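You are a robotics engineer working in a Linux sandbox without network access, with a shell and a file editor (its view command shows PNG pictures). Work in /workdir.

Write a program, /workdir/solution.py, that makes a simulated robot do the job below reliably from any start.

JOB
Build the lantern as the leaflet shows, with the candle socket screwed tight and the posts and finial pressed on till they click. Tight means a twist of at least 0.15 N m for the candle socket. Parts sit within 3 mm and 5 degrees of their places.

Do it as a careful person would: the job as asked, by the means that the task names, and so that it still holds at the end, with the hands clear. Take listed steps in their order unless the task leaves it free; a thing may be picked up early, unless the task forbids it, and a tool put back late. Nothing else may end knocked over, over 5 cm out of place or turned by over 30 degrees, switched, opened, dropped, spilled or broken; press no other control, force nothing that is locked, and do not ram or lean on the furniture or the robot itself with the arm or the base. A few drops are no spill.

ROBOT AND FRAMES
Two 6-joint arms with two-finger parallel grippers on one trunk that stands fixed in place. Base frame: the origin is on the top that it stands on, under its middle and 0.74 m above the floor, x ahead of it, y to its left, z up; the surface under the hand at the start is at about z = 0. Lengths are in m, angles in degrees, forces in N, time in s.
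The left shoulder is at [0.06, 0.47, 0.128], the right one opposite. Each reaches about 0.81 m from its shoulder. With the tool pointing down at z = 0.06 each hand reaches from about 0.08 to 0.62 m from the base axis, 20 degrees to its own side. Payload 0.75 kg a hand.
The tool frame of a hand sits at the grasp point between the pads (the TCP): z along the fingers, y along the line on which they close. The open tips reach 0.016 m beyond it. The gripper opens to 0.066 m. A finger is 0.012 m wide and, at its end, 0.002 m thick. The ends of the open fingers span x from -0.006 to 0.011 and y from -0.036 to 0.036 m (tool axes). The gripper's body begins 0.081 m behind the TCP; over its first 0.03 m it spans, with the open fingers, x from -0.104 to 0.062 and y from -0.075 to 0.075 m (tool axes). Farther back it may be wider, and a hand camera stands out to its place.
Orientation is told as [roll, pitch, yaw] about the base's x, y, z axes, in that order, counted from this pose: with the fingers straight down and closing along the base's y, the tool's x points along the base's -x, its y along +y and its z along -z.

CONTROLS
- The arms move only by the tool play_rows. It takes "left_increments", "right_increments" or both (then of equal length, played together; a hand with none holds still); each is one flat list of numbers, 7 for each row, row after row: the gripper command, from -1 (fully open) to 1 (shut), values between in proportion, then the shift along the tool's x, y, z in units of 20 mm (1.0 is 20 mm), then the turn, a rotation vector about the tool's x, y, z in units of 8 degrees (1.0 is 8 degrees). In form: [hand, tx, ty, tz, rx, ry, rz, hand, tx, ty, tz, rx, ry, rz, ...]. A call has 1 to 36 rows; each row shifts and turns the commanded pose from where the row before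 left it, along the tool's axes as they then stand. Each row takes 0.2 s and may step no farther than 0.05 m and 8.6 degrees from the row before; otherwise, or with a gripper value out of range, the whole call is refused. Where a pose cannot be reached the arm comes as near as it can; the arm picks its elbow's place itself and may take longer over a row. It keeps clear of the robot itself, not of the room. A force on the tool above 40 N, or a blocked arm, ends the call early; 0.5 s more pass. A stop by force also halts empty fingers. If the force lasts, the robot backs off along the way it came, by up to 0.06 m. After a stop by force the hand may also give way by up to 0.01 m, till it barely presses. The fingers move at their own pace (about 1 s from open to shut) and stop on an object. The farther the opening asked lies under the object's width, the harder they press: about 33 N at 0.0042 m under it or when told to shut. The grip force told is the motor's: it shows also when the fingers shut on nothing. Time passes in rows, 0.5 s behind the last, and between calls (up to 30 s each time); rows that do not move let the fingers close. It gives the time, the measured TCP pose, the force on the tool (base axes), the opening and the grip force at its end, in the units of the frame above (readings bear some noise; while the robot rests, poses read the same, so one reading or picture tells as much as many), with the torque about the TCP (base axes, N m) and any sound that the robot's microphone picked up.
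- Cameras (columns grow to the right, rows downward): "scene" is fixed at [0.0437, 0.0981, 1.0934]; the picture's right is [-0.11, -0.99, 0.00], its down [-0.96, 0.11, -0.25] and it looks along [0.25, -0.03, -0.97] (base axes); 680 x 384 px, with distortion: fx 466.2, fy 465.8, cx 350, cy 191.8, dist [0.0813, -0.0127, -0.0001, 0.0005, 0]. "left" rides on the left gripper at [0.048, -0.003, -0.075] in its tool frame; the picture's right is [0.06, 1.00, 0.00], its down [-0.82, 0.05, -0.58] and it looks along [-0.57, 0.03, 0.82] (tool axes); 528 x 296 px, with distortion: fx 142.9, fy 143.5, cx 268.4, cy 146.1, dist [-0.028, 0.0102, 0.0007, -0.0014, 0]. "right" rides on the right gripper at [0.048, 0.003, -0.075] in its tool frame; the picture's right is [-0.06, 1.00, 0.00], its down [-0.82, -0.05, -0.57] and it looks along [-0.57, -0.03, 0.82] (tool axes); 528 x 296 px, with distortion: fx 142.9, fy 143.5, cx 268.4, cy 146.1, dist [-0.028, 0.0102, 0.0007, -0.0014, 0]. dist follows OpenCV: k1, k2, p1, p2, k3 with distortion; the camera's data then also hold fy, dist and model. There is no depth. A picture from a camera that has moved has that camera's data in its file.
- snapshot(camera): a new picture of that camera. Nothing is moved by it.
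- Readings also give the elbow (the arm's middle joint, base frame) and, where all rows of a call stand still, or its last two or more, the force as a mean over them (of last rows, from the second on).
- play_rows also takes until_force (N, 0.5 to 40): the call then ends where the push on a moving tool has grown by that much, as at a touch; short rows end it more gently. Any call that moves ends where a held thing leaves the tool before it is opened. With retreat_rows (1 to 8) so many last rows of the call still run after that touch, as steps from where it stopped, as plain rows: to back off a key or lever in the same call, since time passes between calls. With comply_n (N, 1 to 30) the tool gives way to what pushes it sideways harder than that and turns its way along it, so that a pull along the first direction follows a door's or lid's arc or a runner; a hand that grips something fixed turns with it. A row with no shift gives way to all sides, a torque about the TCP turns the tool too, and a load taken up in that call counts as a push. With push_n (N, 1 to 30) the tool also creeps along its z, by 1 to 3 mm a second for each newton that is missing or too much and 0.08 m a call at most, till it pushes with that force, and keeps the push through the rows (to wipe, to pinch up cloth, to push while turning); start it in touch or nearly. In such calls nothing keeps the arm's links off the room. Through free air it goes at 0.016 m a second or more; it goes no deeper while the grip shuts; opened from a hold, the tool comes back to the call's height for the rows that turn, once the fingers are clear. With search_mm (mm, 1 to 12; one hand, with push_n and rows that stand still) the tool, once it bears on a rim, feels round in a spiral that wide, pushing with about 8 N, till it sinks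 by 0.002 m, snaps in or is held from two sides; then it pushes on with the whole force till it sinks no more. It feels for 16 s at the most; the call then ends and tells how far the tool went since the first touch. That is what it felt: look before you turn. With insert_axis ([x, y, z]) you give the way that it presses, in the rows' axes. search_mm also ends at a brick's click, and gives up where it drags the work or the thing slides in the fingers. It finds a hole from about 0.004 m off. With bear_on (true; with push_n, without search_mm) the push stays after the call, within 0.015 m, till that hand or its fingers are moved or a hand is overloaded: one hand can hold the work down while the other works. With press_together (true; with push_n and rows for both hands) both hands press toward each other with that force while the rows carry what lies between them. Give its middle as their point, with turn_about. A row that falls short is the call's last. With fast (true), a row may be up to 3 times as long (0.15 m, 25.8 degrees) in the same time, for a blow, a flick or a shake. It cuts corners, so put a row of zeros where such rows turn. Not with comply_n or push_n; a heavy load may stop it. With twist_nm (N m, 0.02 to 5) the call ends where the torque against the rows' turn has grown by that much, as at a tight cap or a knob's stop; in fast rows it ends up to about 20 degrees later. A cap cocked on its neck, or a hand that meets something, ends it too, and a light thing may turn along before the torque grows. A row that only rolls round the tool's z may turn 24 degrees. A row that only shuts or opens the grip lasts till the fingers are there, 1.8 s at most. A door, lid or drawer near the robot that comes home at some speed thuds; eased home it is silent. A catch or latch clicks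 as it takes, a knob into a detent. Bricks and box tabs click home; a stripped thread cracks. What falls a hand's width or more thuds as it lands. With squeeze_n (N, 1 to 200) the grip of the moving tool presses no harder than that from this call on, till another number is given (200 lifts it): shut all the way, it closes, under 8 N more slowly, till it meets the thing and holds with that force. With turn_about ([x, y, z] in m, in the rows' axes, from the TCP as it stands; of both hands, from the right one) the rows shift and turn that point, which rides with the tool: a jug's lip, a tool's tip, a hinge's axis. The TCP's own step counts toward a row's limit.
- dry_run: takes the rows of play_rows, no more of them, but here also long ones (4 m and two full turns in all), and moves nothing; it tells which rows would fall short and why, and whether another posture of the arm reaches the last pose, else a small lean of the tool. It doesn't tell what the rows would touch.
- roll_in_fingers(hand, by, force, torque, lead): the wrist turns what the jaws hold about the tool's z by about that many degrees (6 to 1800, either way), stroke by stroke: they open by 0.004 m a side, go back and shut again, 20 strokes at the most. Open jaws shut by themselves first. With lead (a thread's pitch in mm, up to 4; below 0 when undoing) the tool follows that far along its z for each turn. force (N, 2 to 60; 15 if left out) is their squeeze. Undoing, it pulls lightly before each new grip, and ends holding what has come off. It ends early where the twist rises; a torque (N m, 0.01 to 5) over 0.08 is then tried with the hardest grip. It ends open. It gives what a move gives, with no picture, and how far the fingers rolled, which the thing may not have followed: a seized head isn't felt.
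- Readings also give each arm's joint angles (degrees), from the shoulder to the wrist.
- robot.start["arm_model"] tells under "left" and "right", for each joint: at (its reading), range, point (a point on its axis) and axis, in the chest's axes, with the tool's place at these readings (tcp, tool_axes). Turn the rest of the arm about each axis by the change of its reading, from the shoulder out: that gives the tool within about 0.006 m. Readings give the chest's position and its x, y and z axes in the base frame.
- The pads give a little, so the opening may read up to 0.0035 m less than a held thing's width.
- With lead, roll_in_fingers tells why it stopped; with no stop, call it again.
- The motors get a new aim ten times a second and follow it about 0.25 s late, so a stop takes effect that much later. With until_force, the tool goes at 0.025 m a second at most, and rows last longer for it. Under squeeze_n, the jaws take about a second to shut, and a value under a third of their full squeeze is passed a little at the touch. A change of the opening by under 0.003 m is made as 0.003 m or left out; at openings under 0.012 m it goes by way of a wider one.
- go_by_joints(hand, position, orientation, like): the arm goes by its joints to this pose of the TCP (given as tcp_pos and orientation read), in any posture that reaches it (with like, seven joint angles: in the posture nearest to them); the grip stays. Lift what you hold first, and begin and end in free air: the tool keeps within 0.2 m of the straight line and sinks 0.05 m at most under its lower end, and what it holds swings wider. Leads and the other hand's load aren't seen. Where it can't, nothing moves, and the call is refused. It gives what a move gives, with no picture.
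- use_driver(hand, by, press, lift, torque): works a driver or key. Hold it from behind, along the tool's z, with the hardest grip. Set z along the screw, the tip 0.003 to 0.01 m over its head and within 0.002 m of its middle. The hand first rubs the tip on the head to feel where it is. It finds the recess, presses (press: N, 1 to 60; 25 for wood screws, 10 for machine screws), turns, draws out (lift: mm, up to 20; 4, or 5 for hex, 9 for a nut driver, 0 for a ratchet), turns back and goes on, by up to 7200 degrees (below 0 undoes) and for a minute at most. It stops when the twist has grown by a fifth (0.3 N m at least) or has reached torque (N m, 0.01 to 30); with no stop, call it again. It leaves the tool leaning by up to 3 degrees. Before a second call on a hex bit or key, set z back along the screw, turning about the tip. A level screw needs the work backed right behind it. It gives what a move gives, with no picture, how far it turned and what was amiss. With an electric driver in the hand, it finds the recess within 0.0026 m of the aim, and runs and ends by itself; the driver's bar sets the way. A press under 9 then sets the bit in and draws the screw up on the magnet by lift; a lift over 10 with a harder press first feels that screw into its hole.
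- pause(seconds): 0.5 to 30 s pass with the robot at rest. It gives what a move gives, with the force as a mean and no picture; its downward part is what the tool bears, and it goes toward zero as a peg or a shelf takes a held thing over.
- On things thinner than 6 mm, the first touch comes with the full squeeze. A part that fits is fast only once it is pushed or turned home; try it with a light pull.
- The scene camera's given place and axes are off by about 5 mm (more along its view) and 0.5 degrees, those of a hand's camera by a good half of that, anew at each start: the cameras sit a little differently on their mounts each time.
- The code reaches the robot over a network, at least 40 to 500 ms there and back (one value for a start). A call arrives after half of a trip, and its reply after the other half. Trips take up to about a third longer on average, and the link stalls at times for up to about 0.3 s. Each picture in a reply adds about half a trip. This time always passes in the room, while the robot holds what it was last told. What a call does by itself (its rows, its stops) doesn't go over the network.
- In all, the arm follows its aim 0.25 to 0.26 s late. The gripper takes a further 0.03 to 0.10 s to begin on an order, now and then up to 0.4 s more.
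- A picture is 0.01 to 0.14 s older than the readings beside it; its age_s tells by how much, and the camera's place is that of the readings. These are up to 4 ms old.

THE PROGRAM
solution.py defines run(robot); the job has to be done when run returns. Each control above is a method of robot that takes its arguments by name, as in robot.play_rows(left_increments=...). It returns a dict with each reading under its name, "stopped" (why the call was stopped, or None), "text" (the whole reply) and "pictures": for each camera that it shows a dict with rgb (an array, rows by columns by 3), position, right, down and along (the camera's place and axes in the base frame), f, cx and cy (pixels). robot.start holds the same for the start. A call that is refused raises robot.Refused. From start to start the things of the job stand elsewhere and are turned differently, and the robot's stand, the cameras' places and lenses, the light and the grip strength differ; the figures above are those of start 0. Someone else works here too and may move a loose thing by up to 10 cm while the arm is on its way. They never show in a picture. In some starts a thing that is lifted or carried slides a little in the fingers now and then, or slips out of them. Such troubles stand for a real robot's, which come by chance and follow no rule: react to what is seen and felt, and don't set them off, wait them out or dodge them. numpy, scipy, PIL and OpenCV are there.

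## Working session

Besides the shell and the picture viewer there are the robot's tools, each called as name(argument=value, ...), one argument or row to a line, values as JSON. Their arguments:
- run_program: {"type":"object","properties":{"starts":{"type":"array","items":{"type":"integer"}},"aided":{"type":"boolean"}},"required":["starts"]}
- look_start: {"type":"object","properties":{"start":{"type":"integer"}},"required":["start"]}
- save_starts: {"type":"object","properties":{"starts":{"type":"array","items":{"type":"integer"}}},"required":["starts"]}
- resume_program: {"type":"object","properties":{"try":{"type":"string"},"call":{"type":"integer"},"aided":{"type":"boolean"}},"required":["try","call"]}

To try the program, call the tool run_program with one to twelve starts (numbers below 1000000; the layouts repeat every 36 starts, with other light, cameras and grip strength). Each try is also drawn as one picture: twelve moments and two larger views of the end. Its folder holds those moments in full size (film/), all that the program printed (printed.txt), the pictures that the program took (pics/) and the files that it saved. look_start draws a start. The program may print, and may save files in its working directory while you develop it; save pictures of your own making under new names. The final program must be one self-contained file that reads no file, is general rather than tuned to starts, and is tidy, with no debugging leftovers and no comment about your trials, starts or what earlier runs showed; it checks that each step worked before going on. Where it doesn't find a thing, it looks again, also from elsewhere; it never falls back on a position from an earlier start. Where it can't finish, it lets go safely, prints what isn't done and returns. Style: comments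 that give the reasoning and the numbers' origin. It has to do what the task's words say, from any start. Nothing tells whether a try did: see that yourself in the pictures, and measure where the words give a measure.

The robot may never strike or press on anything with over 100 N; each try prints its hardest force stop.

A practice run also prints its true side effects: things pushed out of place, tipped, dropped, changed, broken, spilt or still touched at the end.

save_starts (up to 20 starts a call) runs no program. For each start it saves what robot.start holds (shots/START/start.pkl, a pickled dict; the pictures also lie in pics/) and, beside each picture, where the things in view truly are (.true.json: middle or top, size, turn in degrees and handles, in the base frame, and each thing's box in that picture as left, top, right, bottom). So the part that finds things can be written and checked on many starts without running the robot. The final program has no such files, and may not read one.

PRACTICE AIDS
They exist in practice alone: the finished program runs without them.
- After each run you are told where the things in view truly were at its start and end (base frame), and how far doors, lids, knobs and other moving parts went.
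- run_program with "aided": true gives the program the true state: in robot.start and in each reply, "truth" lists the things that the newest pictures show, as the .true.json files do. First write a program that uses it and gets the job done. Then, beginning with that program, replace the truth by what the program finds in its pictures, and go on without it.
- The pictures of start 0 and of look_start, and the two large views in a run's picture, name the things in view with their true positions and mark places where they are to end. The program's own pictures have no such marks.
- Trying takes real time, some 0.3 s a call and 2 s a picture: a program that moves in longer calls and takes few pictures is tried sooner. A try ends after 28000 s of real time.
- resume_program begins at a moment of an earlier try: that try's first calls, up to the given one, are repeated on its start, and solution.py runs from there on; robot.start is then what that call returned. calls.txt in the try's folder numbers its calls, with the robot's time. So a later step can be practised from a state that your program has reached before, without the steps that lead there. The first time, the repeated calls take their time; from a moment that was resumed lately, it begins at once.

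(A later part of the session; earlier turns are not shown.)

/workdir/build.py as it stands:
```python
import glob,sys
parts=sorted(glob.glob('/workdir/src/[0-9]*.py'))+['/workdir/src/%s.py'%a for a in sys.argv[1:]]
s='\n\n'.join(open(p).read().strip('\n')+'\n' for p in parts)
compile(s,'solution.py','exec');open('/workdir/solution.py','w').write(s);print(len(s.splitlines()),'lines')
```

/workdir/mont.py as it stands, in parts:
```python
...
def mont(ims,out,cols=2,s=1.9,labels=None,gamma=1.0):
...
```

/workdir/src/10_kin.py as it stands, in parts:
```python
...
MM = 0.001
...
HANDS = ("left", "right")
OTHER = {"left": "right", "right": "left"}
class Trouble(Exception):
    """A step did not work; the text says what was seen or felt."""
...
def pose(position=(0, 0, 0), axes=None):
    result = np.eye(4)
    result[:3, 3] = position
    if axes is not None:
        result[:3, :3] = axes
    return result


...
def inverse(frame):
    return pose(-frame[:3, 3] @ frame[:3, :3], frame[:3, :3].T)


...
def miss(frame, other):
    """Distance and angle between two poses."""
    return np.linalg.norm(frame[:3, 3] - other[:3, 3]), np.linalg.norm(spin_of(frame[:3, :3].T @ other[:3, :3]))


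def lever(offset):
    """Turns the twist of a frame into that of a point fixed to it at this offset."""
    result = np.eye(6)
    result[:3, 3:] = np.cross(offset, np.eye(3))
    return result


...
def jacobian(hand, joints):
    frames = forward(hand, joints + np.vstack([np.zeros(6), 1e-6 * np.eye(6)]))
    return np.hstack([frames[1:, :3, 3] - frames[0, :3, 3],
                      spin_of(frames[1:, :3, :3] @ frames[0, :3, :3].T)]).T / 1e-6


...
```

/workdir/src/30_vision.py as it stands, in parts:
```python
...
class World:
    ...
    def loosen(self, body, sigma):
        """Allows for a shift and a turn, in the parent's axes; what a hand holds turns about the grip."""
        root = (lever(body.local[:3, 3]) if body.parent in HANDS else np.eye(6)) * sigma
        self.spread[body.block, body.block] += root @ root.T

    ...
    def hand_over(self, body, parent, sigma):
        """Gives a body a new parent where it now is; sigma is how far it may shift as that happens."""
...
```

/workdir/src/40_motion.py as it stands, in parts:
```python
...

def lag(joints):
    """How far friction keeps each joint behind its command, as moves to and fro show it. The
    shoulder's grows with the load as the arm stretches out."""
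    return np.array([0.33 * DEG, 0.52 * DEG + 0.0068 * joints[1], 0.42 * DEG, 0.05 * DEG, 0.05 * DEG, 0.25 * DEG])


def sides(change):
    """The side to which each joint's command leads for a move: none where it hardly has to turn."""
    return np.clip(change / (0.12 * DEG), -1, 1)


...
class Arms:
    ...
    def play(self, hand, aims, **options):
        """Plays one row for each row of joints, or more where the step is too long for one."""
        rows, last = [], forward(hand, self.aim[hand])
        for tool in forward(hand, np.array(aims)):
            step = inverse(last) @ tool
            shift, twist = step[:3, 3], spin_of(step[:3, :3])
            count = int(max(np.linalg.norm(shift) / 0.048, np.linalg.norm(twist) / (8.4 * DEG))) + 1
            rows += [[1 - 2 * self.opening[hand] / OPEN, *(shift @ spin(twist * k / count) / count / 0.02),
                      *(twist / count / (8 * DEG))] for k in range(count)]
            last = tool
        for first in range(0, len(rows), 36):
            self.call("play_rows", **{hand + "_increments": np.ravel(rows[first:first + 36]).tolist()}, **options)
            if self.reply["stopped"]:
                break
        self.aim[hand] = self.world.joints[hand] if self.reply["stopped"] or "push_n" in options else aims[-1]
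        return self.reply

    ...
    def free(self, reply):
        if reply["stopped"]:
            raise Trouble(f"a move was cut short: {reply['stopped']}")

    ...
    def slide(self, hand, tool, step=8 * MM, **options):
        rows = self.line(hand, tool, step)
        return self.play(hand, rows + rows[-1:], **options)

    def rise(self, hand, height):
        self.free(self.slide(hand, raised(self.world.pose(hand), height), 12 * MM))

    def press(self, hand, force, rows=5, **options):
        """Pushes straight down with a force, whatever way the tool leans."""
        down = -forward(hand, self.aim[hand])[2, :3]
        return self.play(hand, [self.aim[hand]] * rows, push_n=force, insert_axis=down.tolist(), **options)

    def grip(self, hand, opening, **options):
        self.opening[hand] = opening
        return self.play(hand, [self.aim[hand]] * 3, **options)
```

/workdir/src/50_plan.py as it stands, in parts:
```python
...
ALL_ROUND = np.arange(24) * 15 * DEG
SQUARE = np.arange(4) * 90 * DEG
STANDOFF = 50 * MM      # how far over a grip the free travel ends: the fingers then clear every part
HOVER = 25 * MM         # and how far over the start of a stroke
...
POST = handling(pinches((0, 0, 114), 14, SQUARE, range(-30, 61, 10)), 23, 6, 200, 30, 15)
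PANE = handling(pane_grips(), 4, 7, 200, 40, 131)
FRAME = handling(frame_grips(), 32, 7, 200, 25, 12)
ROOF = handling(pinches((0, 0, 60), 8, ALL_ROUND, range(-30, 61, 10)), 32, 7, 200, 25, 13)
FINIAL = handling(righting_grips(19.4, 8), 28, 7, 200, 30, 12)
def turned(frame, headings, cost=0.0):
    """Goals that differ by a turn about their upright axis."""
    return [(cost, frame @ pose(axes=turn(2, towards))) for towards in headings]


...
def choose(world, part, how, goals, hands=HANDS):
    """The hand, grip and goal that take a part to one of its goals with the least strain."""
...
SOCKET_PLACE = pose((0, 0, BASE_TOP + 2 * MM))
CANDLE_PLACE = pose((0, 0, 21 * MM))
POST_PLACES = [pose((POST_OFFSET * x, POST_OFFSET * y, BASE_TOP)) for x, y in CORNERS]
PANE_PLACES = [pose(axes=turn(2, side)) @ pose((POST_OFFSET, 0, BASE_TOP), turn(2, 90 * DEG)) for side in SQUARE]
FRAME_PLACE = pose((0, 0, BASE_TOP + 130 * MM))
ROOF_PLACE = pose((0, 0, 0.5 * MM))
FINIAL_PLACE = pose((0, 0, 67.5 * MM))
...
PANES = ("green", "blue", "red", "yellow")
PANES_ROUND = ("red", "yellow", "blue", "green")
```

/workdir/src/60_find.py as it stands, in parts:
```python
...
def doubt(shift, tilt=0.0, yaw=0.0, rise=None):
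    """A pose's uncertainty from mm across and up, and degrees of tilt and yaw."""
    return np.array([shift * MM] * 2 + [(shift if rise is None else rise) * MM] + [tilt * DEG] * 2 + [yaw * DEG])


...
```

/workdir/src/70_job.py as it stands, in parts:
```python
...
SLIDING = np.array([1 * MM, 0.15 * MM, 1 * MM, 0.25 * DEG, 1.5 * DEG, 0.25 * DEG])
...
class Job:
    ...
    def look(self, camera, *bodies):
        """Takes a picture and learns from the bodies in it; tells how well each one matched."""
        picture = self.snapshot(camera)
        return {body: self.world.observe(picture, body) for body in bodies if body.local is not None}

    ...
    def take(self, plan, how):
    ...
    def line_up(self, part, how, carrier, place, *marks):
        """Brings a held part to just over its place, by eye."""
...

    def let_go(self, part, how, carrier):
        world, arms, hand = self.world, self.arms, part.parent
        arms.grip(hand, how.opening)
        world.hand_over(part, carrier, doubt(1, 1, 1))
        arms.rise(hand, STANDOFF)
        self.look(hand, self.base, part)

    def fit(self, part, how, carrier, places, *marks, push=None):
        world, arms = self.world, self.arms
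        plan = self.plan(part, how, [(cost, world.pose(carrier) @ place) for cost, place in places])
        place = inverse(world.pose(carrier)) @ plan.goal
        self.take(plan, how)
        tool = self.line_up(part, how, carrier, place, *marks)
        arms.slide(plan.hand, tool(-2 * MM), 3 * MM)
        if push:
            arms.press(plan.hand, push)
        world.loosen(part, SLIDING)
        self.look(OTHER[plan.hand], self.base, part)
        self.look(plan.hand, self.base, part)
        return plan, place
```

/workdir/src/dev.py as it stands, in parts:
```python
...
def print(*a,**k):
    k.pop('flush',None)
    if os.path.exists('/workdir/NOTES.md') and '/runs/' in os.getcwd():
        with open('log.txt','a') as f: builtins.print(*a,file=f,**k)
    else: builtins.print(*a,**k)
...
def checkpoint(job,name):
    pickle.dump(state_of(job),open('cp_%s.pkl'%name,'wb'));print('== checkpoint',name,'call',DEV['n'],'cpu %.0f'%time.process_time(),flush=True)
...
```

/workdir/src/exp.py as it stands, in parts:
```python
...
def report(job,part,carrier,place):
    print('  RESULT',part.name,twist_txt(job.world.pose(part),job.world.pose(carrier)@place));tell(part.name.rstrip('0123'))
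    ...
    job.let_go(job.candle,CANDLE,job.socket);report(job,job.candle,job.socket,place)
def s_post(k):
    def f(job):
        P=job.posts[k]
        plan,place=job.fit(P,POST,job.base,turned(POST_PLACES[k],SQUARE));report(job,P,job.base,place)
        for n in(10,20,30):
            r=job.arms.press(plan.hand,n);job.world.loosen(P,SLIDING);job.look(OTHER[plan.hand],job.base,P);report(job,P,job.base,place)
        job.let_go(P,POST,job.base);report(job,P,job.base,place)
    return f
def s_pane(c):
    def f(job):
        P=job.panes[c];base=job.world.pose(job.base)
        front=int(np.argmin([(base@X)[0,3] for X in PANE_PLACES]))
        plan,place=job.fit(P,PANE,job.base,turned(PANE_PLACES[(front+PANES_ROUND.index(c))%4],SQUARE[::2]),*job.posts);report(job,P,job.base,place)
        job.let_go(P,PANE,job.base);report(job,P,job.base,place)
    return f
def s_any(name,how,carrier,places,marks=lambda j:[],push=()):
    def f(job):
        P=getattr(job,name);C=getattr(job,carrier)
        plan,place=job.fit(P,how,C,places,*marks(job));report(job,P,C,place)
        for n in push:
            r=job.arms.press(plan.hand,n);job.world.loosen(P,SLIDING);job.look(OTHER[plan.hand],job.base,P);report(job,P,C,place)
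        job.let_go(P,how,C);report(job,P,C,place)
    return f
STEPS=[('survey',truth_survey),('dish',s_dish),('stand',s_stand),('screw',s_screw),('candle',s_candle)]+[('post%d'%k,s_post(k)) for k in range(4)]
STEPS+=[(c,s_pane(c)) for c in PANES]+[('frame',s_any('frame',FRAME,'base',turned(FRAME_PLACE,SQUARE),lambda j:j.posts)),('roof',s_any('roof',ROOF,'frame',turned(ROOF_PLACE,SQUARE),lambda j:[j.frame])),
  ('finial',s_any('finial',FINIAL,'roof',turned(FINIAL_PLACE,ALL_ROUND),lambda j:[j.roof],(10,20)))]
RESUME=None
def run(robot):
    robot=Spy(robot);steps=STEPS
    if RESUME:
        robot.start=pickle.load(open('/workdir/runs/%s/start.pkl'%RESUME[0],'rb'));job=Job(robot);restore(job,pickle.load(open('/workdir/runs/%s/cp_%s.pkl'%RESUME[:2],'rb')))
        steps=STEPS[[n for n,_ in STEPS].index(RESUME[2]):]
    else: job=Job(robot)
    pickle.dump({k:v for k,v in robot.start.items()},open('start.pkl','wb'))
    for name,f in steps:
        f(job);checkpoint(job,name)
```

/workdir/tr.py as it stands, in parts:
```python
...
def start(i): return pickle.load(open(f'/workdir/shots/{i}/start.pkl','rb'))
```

run_program(
  starts=[2,5,14,17,20,23],
  aided=true,
)

```text
start 2: the program ran to its end; ended at 19 s after 5 calls; force stops 0; side effects: none; picture: runs/017_start2/film.png
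truly, at the start (base frame, m): lantern base middle [0.183, 0.166, 0.026], turned 35.0 degrees; drip dish middle [0.213, 0.371, 0.006], turned -79.0 degrees; lantern candle middle [0.451, 0.087, 0.031], turned -13.0 degrees; blue pane middle [0.177, -0.124, 0.072], turned -70.0 degrees; yellow pane middle [0.261, -0.093, 0.072], turned -70.0 degrees; red pane middle [0.219, -0.109, 0.072], turned -70.0 degrees; green pane middle [0.132, -0.141, 0.072], turned -70.0 degrees; top frame middle [0.45, -0.3, 0.007], turned -111.0 degrees; tin roof middle [0.195, -0.322, 0.04], turned 138.0 degrees; candle socket middle [0.378, -0.003, 0.015], turned -16.0 degrees; grooved post middle [0.364, 0.352, 0.088], turned -95.0 degrees; grooved post middle [0.359, 0.296, 0.088], turned -95.0 degrees; grooved post middle [0.354, 0.24, 0.088], turned -95.0 degrees; grooved post middle [0.35, 0.184, 0.088], turned -95.0 degrees; roof finial middle [0.454, 0.336, 0.013], turned 156.0 degrees; post holder middle [0.357, 0.268, 0.012], turned -95.0 degrees
truly, at the end (base frame, m): lantern base middle [0.183, 0.166, 0.026], turned 35.0 degrees; drip dish middle [0.213, 0.371, 0.006], turned -79.0 degrees; lantern candle middle [0.451, 0.087, 0.031], turned -13.0 degrees; blue pane middle [0.177, -0.124, 0.072], turned -70.0 degrees; yellow pane middle [0.261, -0.093, 0.072], turned -70.0 degrees; red pane middle [0.219, -0.109, 0.072], turned -70.0 degrees; green pane middle [0.132, -0.141, 0.072], turned -70.0 degrees; top frame middle [0.45, -0.3, 0.007], turned -111.0 degrees; tin roof middle [0.195, -0.322, 0.04], turned 138.0 degrees; candle socket middle [0.378, -0.003, 0.015], turned -16.0 degrees; grooved post middle [0.364, 0.352, 0.088], turned -95.0 degrees; grooved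 post middle [0.359, 0.296, 0.088], turned -95.0 degrees; grooved post middle [0.354, 0.24, 0.088], turned -95.0 degrees; grooved post middle [0.35, 0.184, 0.088], turned -95.0 degrees; roof finial middle [0.454, 0.336, 0.013], turned 156.0 degrees; post holder middle [0.357, 0.268, 0.012], turned -95.0 degrees
begin 19:08:13
0 4.9
1 10.6
2 16.0
snap 18.1
snap 19.1 19:08:32

start 5: the program ran to its end; ended at 19 s after 5 calls; force stops 0; side effects: none; picture: runs/017_start5/film.png
truly, at the start (base frame, m): lantern base middle [0.346, 0.062, 0.026], turned -100.0 degrees; drip dish middle [0.09, 0.207, 0.006], turned 69.0 degrees; lantern candle middle [0.487, 0.268, 0.031], turned 64.0 degrees; blue pane middle [0.288, -0.112, 0.072], turned -92.0 degrees; yellow pane middle [0.378, -0.116, 0.072], turned -92.0 degrees; red pane middle [0.333, -0.114, 0.072], turned -92.0 degrees; green pane middle [0.24, -0.11, 0.072], turned -92.0 degrees; top frame middle [0.446, -0.398, 0.007], turned 147.0 degrees; tin roof middle [0.141, -0.274, 0.04], turned 77.0 degrees; candle socket middle [0.451, 0.21, 0.015], turned 71.0 degrees; grooved post middle [0.38, 0.418, 0.088], turned -105.0 degrees; grooved post middle [0.365, 0.364, 0.088], turned -105.0 degrees; grooved post middle [0.351, 0.31, 0.088], turned -105.0 degrees; grooved post middle [0.336, 0.256, 0.088], turned -105.0 degrees; roof finial middle [0.183, 0.394, 0.013], turned 2.0 degrees; pane holder middle [0.309, -0.113, 0.017], turned -92.0 degrees
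truly, at the end (base frame, m): lantern base middle [0.346, 0.062, 0.026], turned -100.0 degrees; drip dish middle [0.09, 0.207, 0.006], turned 69.0 degrees; lantern candle middle [0.487, 0.268, 0.031], turned 64.0 degrees; blue pane middle [0.288, -0.112, 0.072], turned -92.0 degrees; yellow pane middle [0.378, -0.116, 0.072], turned -92.0 degrees; red pane middle [0.333, -0.114, 0.072], turned -92.0 degrees; green pane middle [0.24, -0.11, 0.072], turned -92.0 degrees; top frame middle [0.446, -0.398, 0.007], turned 147.0 degrees; tin roof middle [0.141, -0.274, 0.04], turned 77.0 degrees; candle socket middle [0.451, 0.21, 0.015], turned 71.0 degrees; grooved post middle [0.38, 0.418, 0.088], turned -105.0 degrees; grooved post middle [0.365, 0.364, 0.088], turned -105.0 degrees; grooved post middle [0.351, 0.31, 0.088], turned -105.0 degrees; grooved post middle [0.336, 0.256, 0.088], turned -105.0 degrees; roof finial middle [0.183, 0.394, 0.013], turned 2.0 degrees; pane holder middle [0.309, -0.113, 0.017], turned -92.0 degrees
begin 19:08:13
0 4.4
1 10.0
2 15.5
snap 17.4
snap 18.9 19:08:32

start 14: the program ran to its end; ended at 17 s after 5 calls; force stops 0; side effects: none; picture: runs/017_start14/film.png
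truly, at the start (base frame, m): lantern base middle [0.224, 0.061, 0.026], turned 81.0 degrees; drip dish middle [0.18, 0.28, 0.006], turned -154.0 degrees; lantern candle middle [0.323, 0.506, 0.031], turned -72.0 degrees; blue pane middle [0.312, -0.113, 0.072], turned -100.0 degrees; yellow pane middle [0.4, -0.129, 0.072], turned -100.0 degrees; red pane middle [0.356, -0.121, 0.072], turned -100.0 degrees; green pane middle [0.265, -0.104, 0.072], turned -100.0 degrees; top frame middle [0.465, -0.332, 0.007], turned -180.0 degrees; tin roof middle [0.188, -0.296, 0.04], turned 87.0 degrees; candle socket middle [0.373, 0.433, 0.015], turned -139.0 degrees; grooved post middle [0.273, 0.382, 0.088], turned -93.0 degrees; grooved post middle [0.27, 0.326, 0.088], turned -93.0 degrees; grooved post middle [0.267, 0.27, 0.088], turned -93.0 degrees; grooved post middle [0.265, 0.214, 0.088], turned -93.0 degrees; roof finial middle [0.353, 0.209, 0.013], turned -89.0 degrees; pane holder middle [0.332, -0.117, 0.017], turned -100.0 degrees
truly, at the end (base frame, m): lantern base middle [0.224, 0.061, 0.026], turned 81.0 degrees; drip dish middle [0.18, 0.28, 0.006], turned -154.0 degrees; lantern candle middle [0.323, 0.506, 0.031], turned -72.0 degrees; blue pane middle [0.312, -0.113, 0.072], turned -100.0 degrees; yellow pane middle [0.4, -0.129, 0.072], turned -100.0 degrees; red pane middle [0.356, -0.121, 0.072], turned -100.0 degrees; green pane middle [0.265, -0.104, 0.072], turned -100.0 degrees; top frame middle [0.465, -0.332, 0.007], turned -180.0 degrees; tin roof middle [0.188, -0.296, 0.04], turned 87.0 degrees; candle socket middle [0.373, 0.433, 0.015], turned -139.0 degrees; grooved post middle [0.273, 0.382, 0.088], turned -93.0 degrees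; grooved post middle [0.27, 0.326, 0.088], turned -93.0 degrees; grooved post middle [0.267, 0.27, 0.088], turned -93.0 degrees; grooved post middle [0.265, 0.214, 0.088], turned -93.0 degrees; roof finial middle [0.353, 0.209, 0.013], turned -89.0 degrees; glue tin middle [0.64, 0.53, 0.159], turned -90.0 degrees
begin 19:08:38
0 4.5
1 9.6
2 14.4
snap 15.9
snap 16.6 19:08:54

start 17: the program ran to its end; ended at 20 s after 5 calls; force stops 0; side effects: none; picture: runs/017_start17/film.png
truly, at the start (base frame, m): lantern base middle [0.314, 0.074, 0.026], turned 96.0 degrees; drip dish middle [0.461, 0.259, 0.006], turned 34.0 degrees; lantern candle middle [0.118, 0.242, 0.031], turned -67.0 degrees; blue pane middle [0.257, -0.12, 0.072], turned -100.0 degrees; yellow pane middle [0.346, -0.136, 0.072], turned -100.0 degrees; red pane middle [0.302, -0.128, 0.072], turned -100.0 degrees; green pane middle [0.21, -0.112, 0.072], turned -100.0 degrees; top frame middle [0.387, -0.31, 0.007], turned 86.0 degrees; tin roof middle [0.185, -0.278, 0.04], turned 162.0 degrees; candle socket middle [0.125, 0.042, 0.015], turned -176.0 degrees; grooved post middle [0.338, 0.38, 0.088], turned -82.0 degrees; grooved post middle [0.345, 0.324, 0.088], turned -82.0 degrees; grooved post middle [0.353, 0.269, 0.088], turned -82.0 degrees; grooved post middle [0.361, 0.213, 0.088], turned -82.0 degrees; roof finial middle [0.208, 0.306, 0.013], turned 107.0 degrees; pane holder middle [0.278, -0.124, 0.017], turned -100.0 degrees
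truly, at the end (base frame, m): lantern base middle [0.314, 0.074, 0.026], turned 96.0 degrees; drip dish middle [0.461, 0.259, 0.006], turned 34.0 degrees; lantern candle middle [0.118, 0.242, 0.031], turned -67.0 degrees; blue pane middle [0.257, -0.12, 0.072], turned -100.0 degrees; yellow pane middle [0.346, -0.136, 0.072], turned -100.0 degrees; red pane middle [0.302, -0.128, 0.072], turned -100.0 degrees; green pane middle [0.21, -0.112, 0.072], turned -100.0 degrees; top frame middle [0.387, -0.31, 0.007], turned 86.0 degrees; tin roof middle [0.185, -0.278, 0.04], turned 162.0 degrees; candle socket middle [0.125, 0.042, 0.015], turned -176.0 degrees; grooved post middle [0.338, 0.38, 0.088], turned -82.0 degrees; grooved post middle [0.345, 0.324, 0.088], turned -82.0 degrees; grooved post middle [0.353, 0.269, 0.088], turned -82.0 degrees; grooved post middle [0.361, 0.213, 0.088], turned -82.0 degrees; roof finial middle [0.208, 0.306, 0.013], turned 107.0 degrees; post holder middle [0.349, 0.297, 0.012], turned -82.0 degrees
begin 19:08:13
0 4.8
1 10.1
2 15.8
snap 18.1
snap 19.4 19:08:33

start 20: the program ran to its end; ended at 19 s after 5 calls; force stops 0; side effects: none; picture: runs/017_start20/film.png
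truly, at the start (base frame, m): lantern base middle [0.144, 0.207, 0.026], turned -130.0 degrees; drip dish middle [0.252, 0.562, 0.006], turned 102.0 degrees; lantern candle middle [0.417, 0.376, 0.031], turned 170.0 degrees; blue pane middle [0.21, -0.019, 0.072], turned -95.0 degrees; yellow pane middle [0.3, -0.026, 0.072], turned -95.0 degrees; red pane middle [0.255, -0.022, 0.072], turned -95.0 degrees; green pane middle [0.163, -0.015, 0.072], turned -95.0 degrees; top frame middle [0.402, -0.193, 0.007], turned 74.0 degrees; tin roof middle [0.138, -0.214, 0.04], turned -74.0 degrees; candle socket middle [0.167, 0.382, 0.015], turned 94.0 degrees; grooved post middle [0.331, 0.462, 0.088], turned -97.0 degrees; grooved post middle [0.325, 0.406, 0.088], turned -97.0 degrees; grooved post middle [0.318, 0.351, 0.088], turned -97.0 degrees; grooved post middle [0.312, 0.295, 0.088], turned -97.0 degrees; roof finial middle [0.304, 0.188, 0.013], turned 151.0 degrees; tack tin middle [0.64, -0.35, 0.146], turned -90.0 degrees
truly, at the end (base frame, m): lantern base middle [0.144, 0.207, 0.026], turned -130.0 degrees; drip dish middle [0.252, 0.562, 0.006], turned 102.0 degrees; lantern candle middle [0.417, 0.376, 0.031], turned 170.0 degrees; blue pane middle [0.21, -0.019, 0.072], turned -95.0 degrees; yellow pane middle [0.3, -0.026, 0.072], turned -95.0 degrees; red pane middle [0.255, -0.022, 0.072], turned -95.0 degrees; green pane middle [0.163, -0.015, 0.072], turned -95.0 degrees; top frame middle [0.402, -0.193, 0.007], turned 74.0 degrees; tin roof middle [0.138, -0.214, 0.04], turned -74.0 degrees; candle socket middle [0.167, 0.382, 0.015], turned 94.0 degrees; grooved post middle [0.331, 0.462, 0.088], turned -97.0 degrees; grooved post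 middle [0.325, 0.406, 0.088], turned -97.0 degrees; grooved post middle [0.318, 0.351, 0.088], turned -97.0 degrees; grooved post middle [0.312, 0.295, 0.088], turned -97.0 degrees; roof finial middle [0.304, 0.188, 0.013], turned 151.0 degrees; tack tin middle [0.64, -0.35, 0.146], turned -90.0 degrees
begin 19:08:37
0 4.4
1 9.4
2 14.8
snap 16.6
snap 17.6 19:08:55

start 23: the program ran to its end; ended at 17 s after 5 calls; force stops 0; side effects: none; picture: runs/017_start23/film.png
truly, at the start (base frame, m): lantern base middle [0.259, 0.052, 0.026], turned 84.0 degrees; drip dish middle [0.458, 0.058, 0.006], turned 69.0 degrees; lantern candle middle [0.502, 0.249, 0.031], turned -47.0 degrees; blue pane middle [0.35, -0.116, 0.072], turned -86.0 degrees; yellow pane middle [0.439, -0.11, 0.072], turned -86.0 degrees; red pane middle [0.394, -0.113, 0.072], turned -86.0 degrees; green pane middle [0.302, -0.119, 0.072], turned -86.0 degrees; top frame middle [0.39, -0.287, 0.007], turned 91.0 degrees; tin roof middle [0.045, -0.2, 0.04], turned 19.0 degrees; candle socket middle [0.216, 0.457, 0.015], turned -86.0 degrees; grooved post middle [0.346, 0.387, 0.088], turned -108.0 degrees; grooved post middle [0.329, 0.334, 0.088], turned -108.0 degrees; grooved post middle [0.312, 0.281, 0.088], turned -108.0 degrees; grooved post middle [0.294, 0.228, 0.088], turned -108.0 degrees; roof finial middle [0.182, 0.263, 0.013], turned -11.0 degrees; pane holder middle [0.371, -0.114, 0.017], turned -86.0 degrees
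truly, at the end (base frame, m): lantern base middle [0.259, 0.052, 0.026], turned 84.0 degrees; drip dish middle [0.458, 0.058, 0.006], turned 69.0 degrees; lantern candle middle [0.502, 0.249, 0.031], turned -47.0 degrees; blue pane middle [0.35, -0.116, 0.072], turned -86.0 degrees; yellow pane middle [0.439, -0.11, 0.072], turned -86.0 degrees; red pane middle [0.394, -0.113, 0.072], turned -86.0 degrees; green pane middle [0.302, -0.119, 0.072], turned -86.0 degrees; top frame middle [0.39, -0.287, 0.007], turned 91.0 degrees; tin roof middle [0.045, -0.2, 0.04], turned 19.0 degrees; candle socket middle [0.216, 0.457, 0.015], turned -86.0 degrees; grooved post middle [0.346, 0.387, 0.088], turned -108.0 degrees; grooved post middle [0.329, 0.334, 0.088], turned -108.0 degrees; grooved post middle [0.312, 0.281, 0.088], turned -108.0 degrees; grooved post middle [0.294, 0.228, 0.088], turned -108.0 degrees; roof finial middle [0.182, 0.263, 0.013], turned -11.0 degrees; pane holder middle [0.371, -0.114, 0.017], turned -86.0 degrees
begin 19:08:13
0 4.4
1 9.4
2 14.8
snap 16.4
snap 17.1 19:08:30
```

```bash
cd /workdir; ls start0/pics v | head -80; ls runs; cat mont.py up.py lk.py
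```

```text
start0/pics:
000_left.json
000_left.png
000_right.json
000_right.png
000_scene.json
000_scene.png

v:
a.png
b.png
f0.png
f1.png
f10.png
f11.png
f12.png
f13.png
f14.png
f15.png
f16.png
f17.png
f18.png
f19.png
f2.png
f20.png
f21.png
f22.png
f23.png
f24.png
f25.png
f26.png
f27.png
f28.png
f29.png
f3.png
f30.png
f31.png
f32.png
f33.png
f34.png
f35.png
f4.png
f5.png
f6.png
f7.png
f8.png
f9.png
m0.png
m1.png
m2.png
003_start0
004_start0
005_start30
005_start9
006_start0
007_start9
008_start9
009_start9
010_start9
011_start9
012_start22
012_start9
013_start9
014_start9
015_start2
016_start2
017_start14
017_start17
017_start2
017_start20
017_start23
017_start5
import sys,cv2,pickle,numpy as np
def mont(ims,out,cols=2,s=1.9,labels=None,gamma=1.0):
    L=[]
    for i,im in enumerate(ims):
        if gamma!=1: im=(255*(im/255.)**gamma).astype(np.uint8)
        im=cv2.resize(np.ascontiguousarray(im[...,::-1]),None,fx=s,fy=s,interpolation=cv2.INTER_CUBIC)
        if labels is not None: cv2.putText(im,str(labels[i]),(5,18),0,0.6,(255,0,255),2)
        L.append(im)
    H=max(a.shape[0] for a in L);W=max(a.shape[1] for a in L)
    L=[cv2.copyMakeBorder(a,0,H-a.shape[0],0,W-a.shape[1],0) for a in L]
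    while len(L)%cols: L.append(np.zeros_like(L[0]))
    cv2.imwrite(out,np.vstack([np.hstack(L[r:r+cols]) for r in range(0,len(L),cols)]))
import sys,cv2
# up.py src out scale [x0 y0 x1 y1]
im=cv2.imread(sys.argv[1]); s=float(sys.argv[3])
if len(sys.argv)>4:
    x0,y0,x1,y1=map(int,sys.argv[4:8]); im=im[y0:y1,x0:x1]
cv2.imwrite(sys.argv[2],cv2.resize(im,None,fx=s,fy=s,interpolation=cv2.INTER_CUBIC))
# python3 lk.py RUN n1,n2,... body1,body2 [box] [after]
from dev_env import *
exec(open('src/dev.py').read())
def load(run,n,after=False):
    class R:
        start=pickle.load(open(run+'/start.pkl','rb'));Refused=Exception
    job=Job(R);cam,data,S,T=pickle.load(open(run+'/looks/%03d.pkl'%n,'rb'))
    if after and os.path.exists(run+'/looks/%03d_after.pkl'%n): S=pickle.load(open(run+'/looks/%03d_after.pkl'%n,'rb'))
    restore(job,S);return job,Picture(cam,data),T
def rundir(x): return sorted(_g.glob('runs/%s*'%x))[0]
import glob as _g
if __name__=='__main__':
    run=rundir(sys.argv[1]);ims=[];ns=[int(x) for x in sys.argv[2].split(',')];box=int(sys.argv[4]) if len(sys.argv)>4 else 0
    for n in ns:
        job,pic,T=load(run,n,not(len(sys.argv)>5 and sys.argv[5]=='b'));w=job.world
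        B=[w.bodies[b] for b in sys.argv[3].split(',') if b in w.bodies]
        s=max(1,min(6,(1800//min(len(ns),3))//box)) if box else (3 if len(ns)==1 else 2)
        im=draw(w,pic,B,s=s,box=False,flip=False)
        if box:
            b=B[-1];c=pic.pixels(carry(inverse(w.camera(pic.camera)[0])@w.pose(b),np.vstack(b.shape.corners).mean(0)))
            x0,y0=np.clip(c-box/2,0,pic.size-box).astype(int);im=im[y0*s:(y0+box)*s,x0*s:(x0+box)*s]
        ims.append(im[::-1,::-1] if pic.camera!='scene' else im)
    mont(ims,'v/a.png',cols=min(len(ns),3) if box else 1 if len(ns)<3 else 2,s=1 if box or len(ns)<3 else 0.85,labels=ns)
```

View /workdir/start0/pics/000_scene.png

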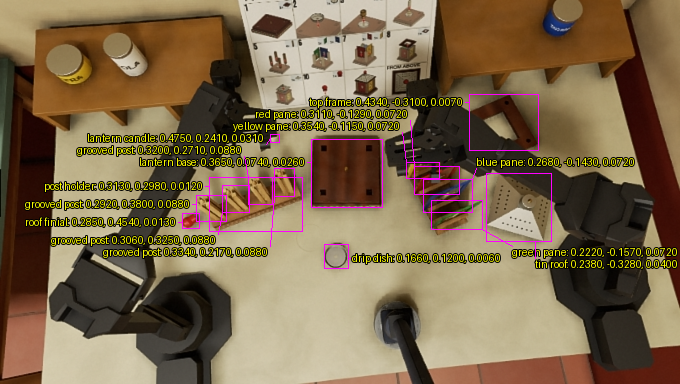

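```bash
cd /workdir; cat dev_env.py tr.py feas.py; cat > t17.py <<'E'
from dev_env import *
import tr
ims=[]
for i in (0,3,7,11,16,21,26,33):
    im=tr.start(i)['pictures']['scene']['rgb'];ims.append(np.asarray(im)[0:125,180:480])
mont(ims,'v/a.png',cols=4,s=1.6)
E
python3 t17.py
```

```text
import glob as _g, pickle, sys, time
for _f in sorted(_g.glob('/workdir/src/[0-9]*.py')): exec(compile(open(_f).read(),_f,'exec'))
from mont import mont
from tr import truth,start
np.set_printoptions(linewidth=200,suppress=True,precision=4)
def draw(W,pic,bodies,s=3,crop=None,gamma=0.8,scene=None,flip=True,box=False):
    im=cv2.resize((255*(pic.rgb/255.)**gamma).astype(np.uint8),None,fx=s,fy=s,interpolation=cv2.INTER_CUBIC)
    allp=[]
    for b in bodies:
        if b.local is None: continue
        e=Edges(pic,W.camera(pic.camera)[0],b.shape,W.pose(b),scene or W.scene())
        for u,sg,cr in zip(e.pixel,e.signed,e.crease):
            cv2.circle(im,tuple(np.round(((u+0.5)*s-0.5)*8).astype(int)),9,(0,255,0) if sg else (0,255,255) if cr else (255,0,255),-1,cv2.LINE_AA,3);allp.append(u)
    if box and allp:
        c=(np.min(allp,0)+np.max(allp,0))/2;x0,y0=np.clip(c-box/2,0,pic.size-box).astype(int);crop=(x0,y0,x0+box,y0+box)
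    if crop: im=im[crop[1]*s:crop[3]*s,crop[0]*s:crop[2]*s]
    return im[::-1,::-1] if flip and pic.camera!='scene' else im

def qof(r,h): return np.radians(np.array(r[h+'_joint angles'])[[0,1,3,4,5,6]])
SHORT={'lantern base':'base','drip dish':'dish','lantern candle':'candle','candle socket':'socket','roof finial':'finial','tin roof':'roof','top frame':'frame','post holder':'holder','pane holder':'rack','grooved post':'post'}
def shape_of(n):
    if n.startswith('post'): return post_shape()
    if n in('red','green','blue','yellow'): return pane_shape(n)
    return globals()[n+'_shape']()
def true_poses(T):
    if isinstance(T,dict): T=list(T.values())
    out={};k=0
    for t in T:
        n=SHORT.get(t['name'],t['name'].split()[0]);c=np.array(t['centre']);R=turn(2,t['yaw']*DEG);z0=t['foot_top_z'][0]
        if n in('tack','leaflet') or n not in list(SHORT.values())+['red','green','blue','yellow']: continue
        if n=='post': n='post%d'%k;k+=1;z0+=0.014
        if n in('socket','finial'):
            R=turn(2,t['yaw']*DEG+LYING[n])@turn(1,t['tilt']*DEG);out[n]=pose(c-R[:,2]*t['size'][2]/2,R)
        else: out[n]=pose([c[0],c[1],z0],R)
    C=[out[k] for k in('green','blue','red','yellow') if k in out]
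    if 'rack' not in out and len(C)==4: out['rack']=pose(np.mean([c[:3,3] for c in C],0)*(1,1,0),C[0][:3,:3])
    P=[out['post%d'%i] for i in range(k)]
    if 'holder' not in out and k==4: out['holder']=pose(np.mean([c[:3,3] for c in P],0)*(1,1,0),turn(2,heading(P[3][:3,3]-P[0][:3,3])))
    if 'holder' in out and k<4:
        for i in range(4): out['post%d'%i]=out['holder']@pose([POST_SLOTS[i],0,0.024])
    return out
LYING={'socket':np.pi,'finial':np.pi}
def true_world(S,T,sig=(.5*MM,.5*MM,.3*MM,.1*DEG,.1*DEG,.4*DEG)):
    W=World(S)
    for n,P in true_poses(T).items(): W.put(W.add(n,shape_of(n)),P,sig)
    return W
def set_arm(W,r,pic=None):
    for h in HANDS:
        P=read_pose(r,h)
        if pic is not None and pic.camera==h: P=pic.given@inverse(W.seat[h])
        W.read_joints(h,solve(h,P));W.width[h]=r[h+'_width']
def add_furniture(W,pic=None):
    b=W.add('shelves',shelves_shape());l=W.add('leaflet',leaflet_shape())
    if pic is None: return
    def scan(body,frames,sig):
        best=(-1,None)
        for F in frames:
            W.put(body,F,sig);e=Edges(pic,W.camera('scene')[0],body.shape,F,W.scene())
            if len(e)<30: continue
            e.keep(np.random.permutation(len(e))[:200])
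            g=np.arange(-.026,.027,.002);tr=np.array([(x,y,0,0,0,0) for x in g for y in g])
            s=e.score(pic.tint,e.pixel+np.einsum('nij,tj->tni',e.motion,tr),1.25)
            if s.max()>best[0]: best=(s.max(),nudged(F,tr[s.argmax()]))
        W.put(body,best[1],sig);return best[0]
    a=scan(l,[pose([x,y,0],turn(2,a*DEG)@turn(1,30*DEG)) for x in np.arange(.35,.61,.05) for y in np.arange(-.05,.26,.05) for a in(-3,0,3)],[.003,.003,0,0,0,.02])
    c=scan(b,[pose([x,y,0]) for x in(.49,.54,.59) for y in np.arange(-.05,.21,.05)],[.003,.003,0,0,0,0])
    return a,c
import json,pickle,numpy as np
def truth(i):
    T=[]
    for c in ['scene','left','right']:
        for t in json.load(open(f'/workdir/shots/{i}/pics/000_{c}.true.json'))['things']:
            if not any(u['name']==t['name'] and u['centre']==t['centre'] for u in T): T.append(t)
    return T
def start(i): return pickle.load(open(f'/workdir/shots/{i}/start.pkl','rb'))
from dev_env import *
import os
def lean_of(T): 
    z=T[:3,2];l=np.arccos(-z[2])/DEG;return int(round(l*(1 if T[2,0]<=1e-6 else -1)))
def world(i):
    f=f'shots/{i}/world.pkl'
    S=start(i);W=true_world(S,truth(i))
    if os.path.exists(f):
        add_furniture(W);P=pickle.load(open(f,'rb'))
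        for k in P: W.put(W.bodies[k],P[k],[.003]*2+[0]*4)
    else:
        pic=Picture('scene',S['pictures']['scene']);[W.observe(pic,W.bodies[k]) for k in('base','frame') if k in W.bodies]
        print(add_furniture(W,pic),end=' ');pickle.dump({k:W.pose(W.bodies[k]) for k in('shelves','leaflet')},open(f,'wb'))
    return W
if __name__=='__main__':
  for i in map(int,sys.argv[1:]):
    W=world(i);B=W.bodies;out=[];t=time.time()
    print(i,W.pose(B['shelves'])[:2,3].round(3),W.pose(B['leaflet'])[:2,3].round(3),end=' ')
    if 'base' not in B: print('nobase');continue
    base=W.pose(B['base'])
    def do(name,how,goals,final=None,keep=True):
        if name not in B: out.append(name[:3]+':?');return 0
        p=choose(W,B[name],how,goals)
        if keep: out.append('%s:%s'%(name[:3],'XXX' if p.hand is None else '%s%d/%d(%.1f)'%(p.hand[0],lean_of(W.pose(B[name])@p.grip),lean_of(p.goal@p.grip),p.cost)))
        B[name].local=p.goal if p.hand else goals[0][1]
        return p.cost
    do('dish',DISH,turned(base@DISH_PLACE,ALL_ROUND))
    do('socket',LYING_SOCKET,sum((turned(base@P,ALL_ROUND) for P in PANE_PLACES),[]))
    do('socket',SOCKET,turned(base@SOCKET_PLACE,ALL_ROUND))
    do('candle',CANDLE,turned(base@SOCKET_PLACE@CANDLE_PLACE,ALL_ROUND))
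    for k in range(4): do('post%d'%k,POST,turned(base@POST_PLACES[k],SQUARE))
    if all(k in B for k in PANES):
        home={k:B[k].local for k in PANES};costs=[]
        front=int(np.argmin([(base@P)[0,3] for P in PANE_PLACES]))
        for r in list(range(4))+[None]:
            for k in PANES: B[k].local=home[k]
            rr=np.argmin(costs) if r is None else r
            c=sum(do(k,PANE,turned(base@PANE_PLACES[(front+rr+PANES_ROUND.index(k))%4],SQUARE[::2]),keep=r is None) for k in PANES)
            if r is not None: costs.append(c)
        out.append(str(np.round(costs,0)))
    do('frame',FRAME,turned(base@FRAME_PLACE,SQUARE))
    do('roof',ROOF,turned(base@FRAME_PLACE@ROOF_PLACE,SQUARE))
    do('finial',FINIAL,turned(base@FRAME_PLACE@ROOF_PLACE@FINIAL_PLACE,ALL_ROUND))
    print(' '.join(out),'%.0fs'%(time.time()-t),flush=True)
```

View /workdir/v/a.png

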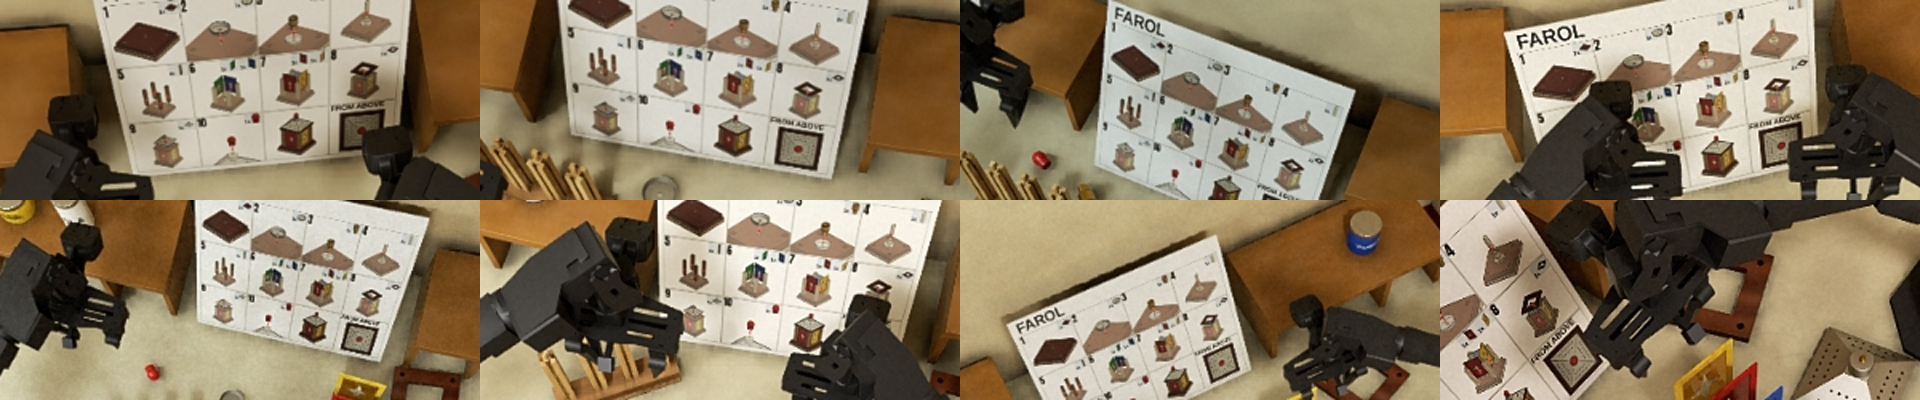

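```bash
cd /workdir
python3 - <<'E'
import re
p='src/40_motion.py';s=open(p).read()
a=s.index('    def press(self');b=s.index('    def grip(self')
s=s[:a]+'''    def press(self, hand, point, force):
        """Presses a point straight down. A soft joint pushes by as much as its command lies beyond
        it, so each is sent as far ahead as its share of the force asks; 0 takes the push off."""
        joints = self.world.joints[hand]
        ahead = -force * (lever(point - self.world.pose(hand)[:3, 3]) @ jacobian(hand, joints))[2] / STIFFNESS
        aim = joints + ahead + sides(ahead) * lag(joints)
        return self.play(hand, [*np.linspace(self.aim[hand], aim, 5)[1:], aim, aim])

'''+s[b:]
s=s.replace('''self.reply["stopped"] or "push_n" in options else''','''self.reply["stopped"] else''')
s=s.replace('''def lag(joints):''','''# In N m per radian, from the force that the readings tell for a command beyond a stop.
STIFFNESS = np.array([66, 160, 212, 100, 100, 30])


def lag(joints):''')
open(p,'w').write(s)
p='src/50_plan.py';s=open(p).read()
s=s.replace('CANDLE_PLACE = pose((0, 0, 21 * MM))','CANDLE_PLACE = pose((0, 0, 19 * MM))')
open(p,'w').write(s)
p='src/70_job.py';s=open(p).read()
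a=s.index('    def let_go(self')
s=s[:a]+'''    def let_go(self, part, how, carrier):
        world, arms, hand = self.world, self.arms, part.parent
        world.hand_over(part, carrier, doubt(1, 1, 1))
        arms.grip(hand, how.opening)
        arms.rise(hand, STANDOFF)
        self.look(hand, self.base, part)

    def set_down(self, part, how, carrier, place, *marks):
        """Lowers a held part into its place. The soft arm presses with only some 0.5 N for each mm
        that it is kept short, so a part that lands on a rim does no harm and is lined up anew."""
        world, arms, hand = self.world, self.arms, part.parent
        for attempt in range(4):
            tool = self.line_up(part, how, carrier, place, *marks)
            for depth, step in ((how.stroke - 16 * MM, 3 * MM), (-2 * MM, 6 * MM)) if how.stroke > 0.03 else ((-2 * MM, 3 * MM),):
                arms.free(arms.slide(hand, tool(depth), step))
                short = world.pose(hand)[2, 3] - tool(max(depth, 0))[2, 3]
                print('   short %.1f' % (short / MM))
                if short > 4.5 * MM:
                    break
            world.loosen(part, SLIDING)
            self.look(OTHER[hand], self.base, *marks, part)
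            self.look(hand, self.base, *marks, part)
            if short <= 4.5 * MM:
                return
            arms.slide(hand, tool(how.stroke + HOVER), 12 * MM)
        raise Trouble(f"the {part.name} stops {short / MM:.0f} mm short of its place")

    def click(self, part):
        world, arms, hand = self.world, self.arms, part.parent
        for force in (10, 15, 20, 25, 30):
            heard = arms.press(hand, world.pose(part)[:3, 3], force).get("heard")
            if heard:
                break
        arms.press(hand, np.zeros(3), 0)
        return heard

    def fit(self, part, how, carrier, places, *marks):
        world = self.world
        plan = self.plan(part, how, [(cost, world.pose(carrier) @ place) for cost, place in places])
        place = inverse(world.pose(carrier)) @ plan.goal
        self.take(plan, how)
        self.set_down(part, how, carrier, place, *marks)
        return plan, place
'''
open(p,'w').write(s)
p='src/exp.py';s=open(p).read()
a=s.index('def s_post(k)');b=s.index('RESUME=None')
s=s[:a]+'''def s_post(k):
    def f(job):
        w=job.world;base=w.pose(job.base);free=[X for X in POST_PLACES if not any(P.parent is job.base and miss(P.local,X)[0]<.01 for P in job.posts)]
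        best=[min(((choose(w,P,POST,turned(base@X,SQUARE)).cost,i,j) for i,P in enumerate(job.posts) if P.parent is not job.base)) for j,X in enumerate(free)]
        print(best);_,i,j=max(best);P=job.posts[i]
        plan,place=job.fit(P,POST,job.base,turned(free[j],SQUARE));report(job,P,job.base,place)
        job.click(P)
        job.let_go(P,POST,job.base);report(job,P,job.base,place)
    return f
def s_pane(c):
    def f(job):
        P=job.panes[c];w=job.world;base=w.pose(job.base)
        if not hasattr(job,'memo') or job.memo is None:
            C=np.array([[choose(w,job.panes[k],PANE,turned(base@X,SQUARE[::2])).cost for X in PANE_PLACES] for k in PANES_ROUND]);print(C)
            job.memo=int(np.argmin([sum(min(C[k,(k+r)%4],30) for k in range(4)) for r in range(4)]))
        front=job.memo
        plan,place=job.fit(P,PANE,job.base,turned(PANE_PLACES[(front+PANES_ROUND.index(c))%4],SQUARE[::2]),*job.posts);report(job,P,job.base,place)
        job.let_go(P,PANE,job.base);report(job,P,job.base,place)
    return f
def s_any(name,how,carrier,places,marks=lambda j:[],push=()):
    def f(job):
        P=getattr(job,name);C=getattr(job,carrier)
        plan,place=job.fit(P,how,C,places,*marks(job));report(job,P,C,place)
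        if push: job.click(P)
        job.let_go(P,how,C);report(job,P,C,place)
    return f
STEPS=[('survey',truth_survey)]+[('post%d'%k,s_post(k)) for k in range(4)]
STEPS+=[(c,s_pane(c)) for c in PANES]+[('frame',s_any('frame',FRAME,'base',turned(FRAME_PLACE,SQUARE),lambda j:j.posts)),('roof',s_any('roof',ROOF,'frame',turned(ROOF_PLACE,SQUARE),lambda j:[j.frame])),
  ('finial',s_any('finial',FINIAL,'roof',turned(FINIAL_PLACE,ALL_ROUND),lambda j:[j.roof],(10,20)))]
'''+s[b:]
s=s.replace('''        f(job);checkpoint(job,name)''','''        try: f(job)
        except Trouble as e:
            print('TROUBLE',name,e);builtins.print('TROUBLE',name,e)
            for c in('scene',)+HANDS: job.look(c,job.base)
            return
        checkpoint(job,name)''')
open(p,'w').write(s)
p='src/10_kin.py';s=open(p).read()
open(p,'w').write(s)
E
python3 build.py dev exp; python3 feas.py 5 14 17 23 2>&1 | cut -c1-400; nproc; python3 -c "
import numpy,threadpoolctl;print(threadpoolctl.threadpool_info())" 2>&1 | tail -1; env | grep -i thread
```

```text
1743 lines
5 [0.54  0.074] [0.54  0.054] dis:l0/0(1.1) soc:l30/-60(0.7) soc:l0/0(0.1) can:l15/15(0.1) pos:l40/40(1.3) pos:l20/20(0.3) pos:l0/0(0.0) pos:l20/20(0.3) gre:l40/40(1.2) blu:l40/40(1.9) red:l50/50(2.6) yel:r50/50(3.5) [inf  9. inf 10.] fra:r35/35(1.9) roo:r50/50(2.5) fin:l2/-80(1.4) 1s
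14 [0.542 0.072] [0.536 0.056] dis:l0/0(1.1) soc:l45/-45(0.4) soc:l0/0(0.0) can:l0/0(0.0) pos:l0/0(0.0) pos:l10/10(0.1) pos:l20/20(0.4) pos:l0/0(0.0) gre:r40/40(1.2) blu:l40/40(2.2) red:l50/50(3.4) yel:r40/40(1.6) [11.  8. inf  9.] fra:r25/25(1.3) roo:r40/40(1.9) fin:l-37/45(0.2) 2s
17 [0.542 0.07 ] [0.526 0.102] dis:l0/0(1.0) soc:l30/-60(0.7) soc:l0/0(0.0) can:l0/0(0.0) pos:l0/0(0.0) pos:l10/10(0.3) pos:l30/30(0.7) pos:l0/0(0.1) gre:l40/40(1.2) blu:l40/40(1.5) red:r40/40(2.2) yel:r50/50(3.6) [ 9. 10. 11.  9.] fra:r35/35(1.8) roo:r50/50(2.4) fin:l-17/65(0.7) 2s
23 [0.54  0.072] [0.534 0.058] dis:l-12/-12(2.0) soc:l-40/50(0.3) soc:l0/0(0.3) can:l0/0(0.0) pos:l0/0(0.0) pos:l10/10(0.1) pos:l20/20(0.6) pos:l0/0(0.1) gre:r40/40(1.3) blu:l40/40(2.6) red:l50/50(3.6) yel:r40/40(2.1) [10. 10. 11. 10.] fra:r25/25(1.3) roo:r40/40(1.9) fin:l-37/45(0.2) 2s
2
ModuleNotFoundError: No module named 'threadpoolctl'
```

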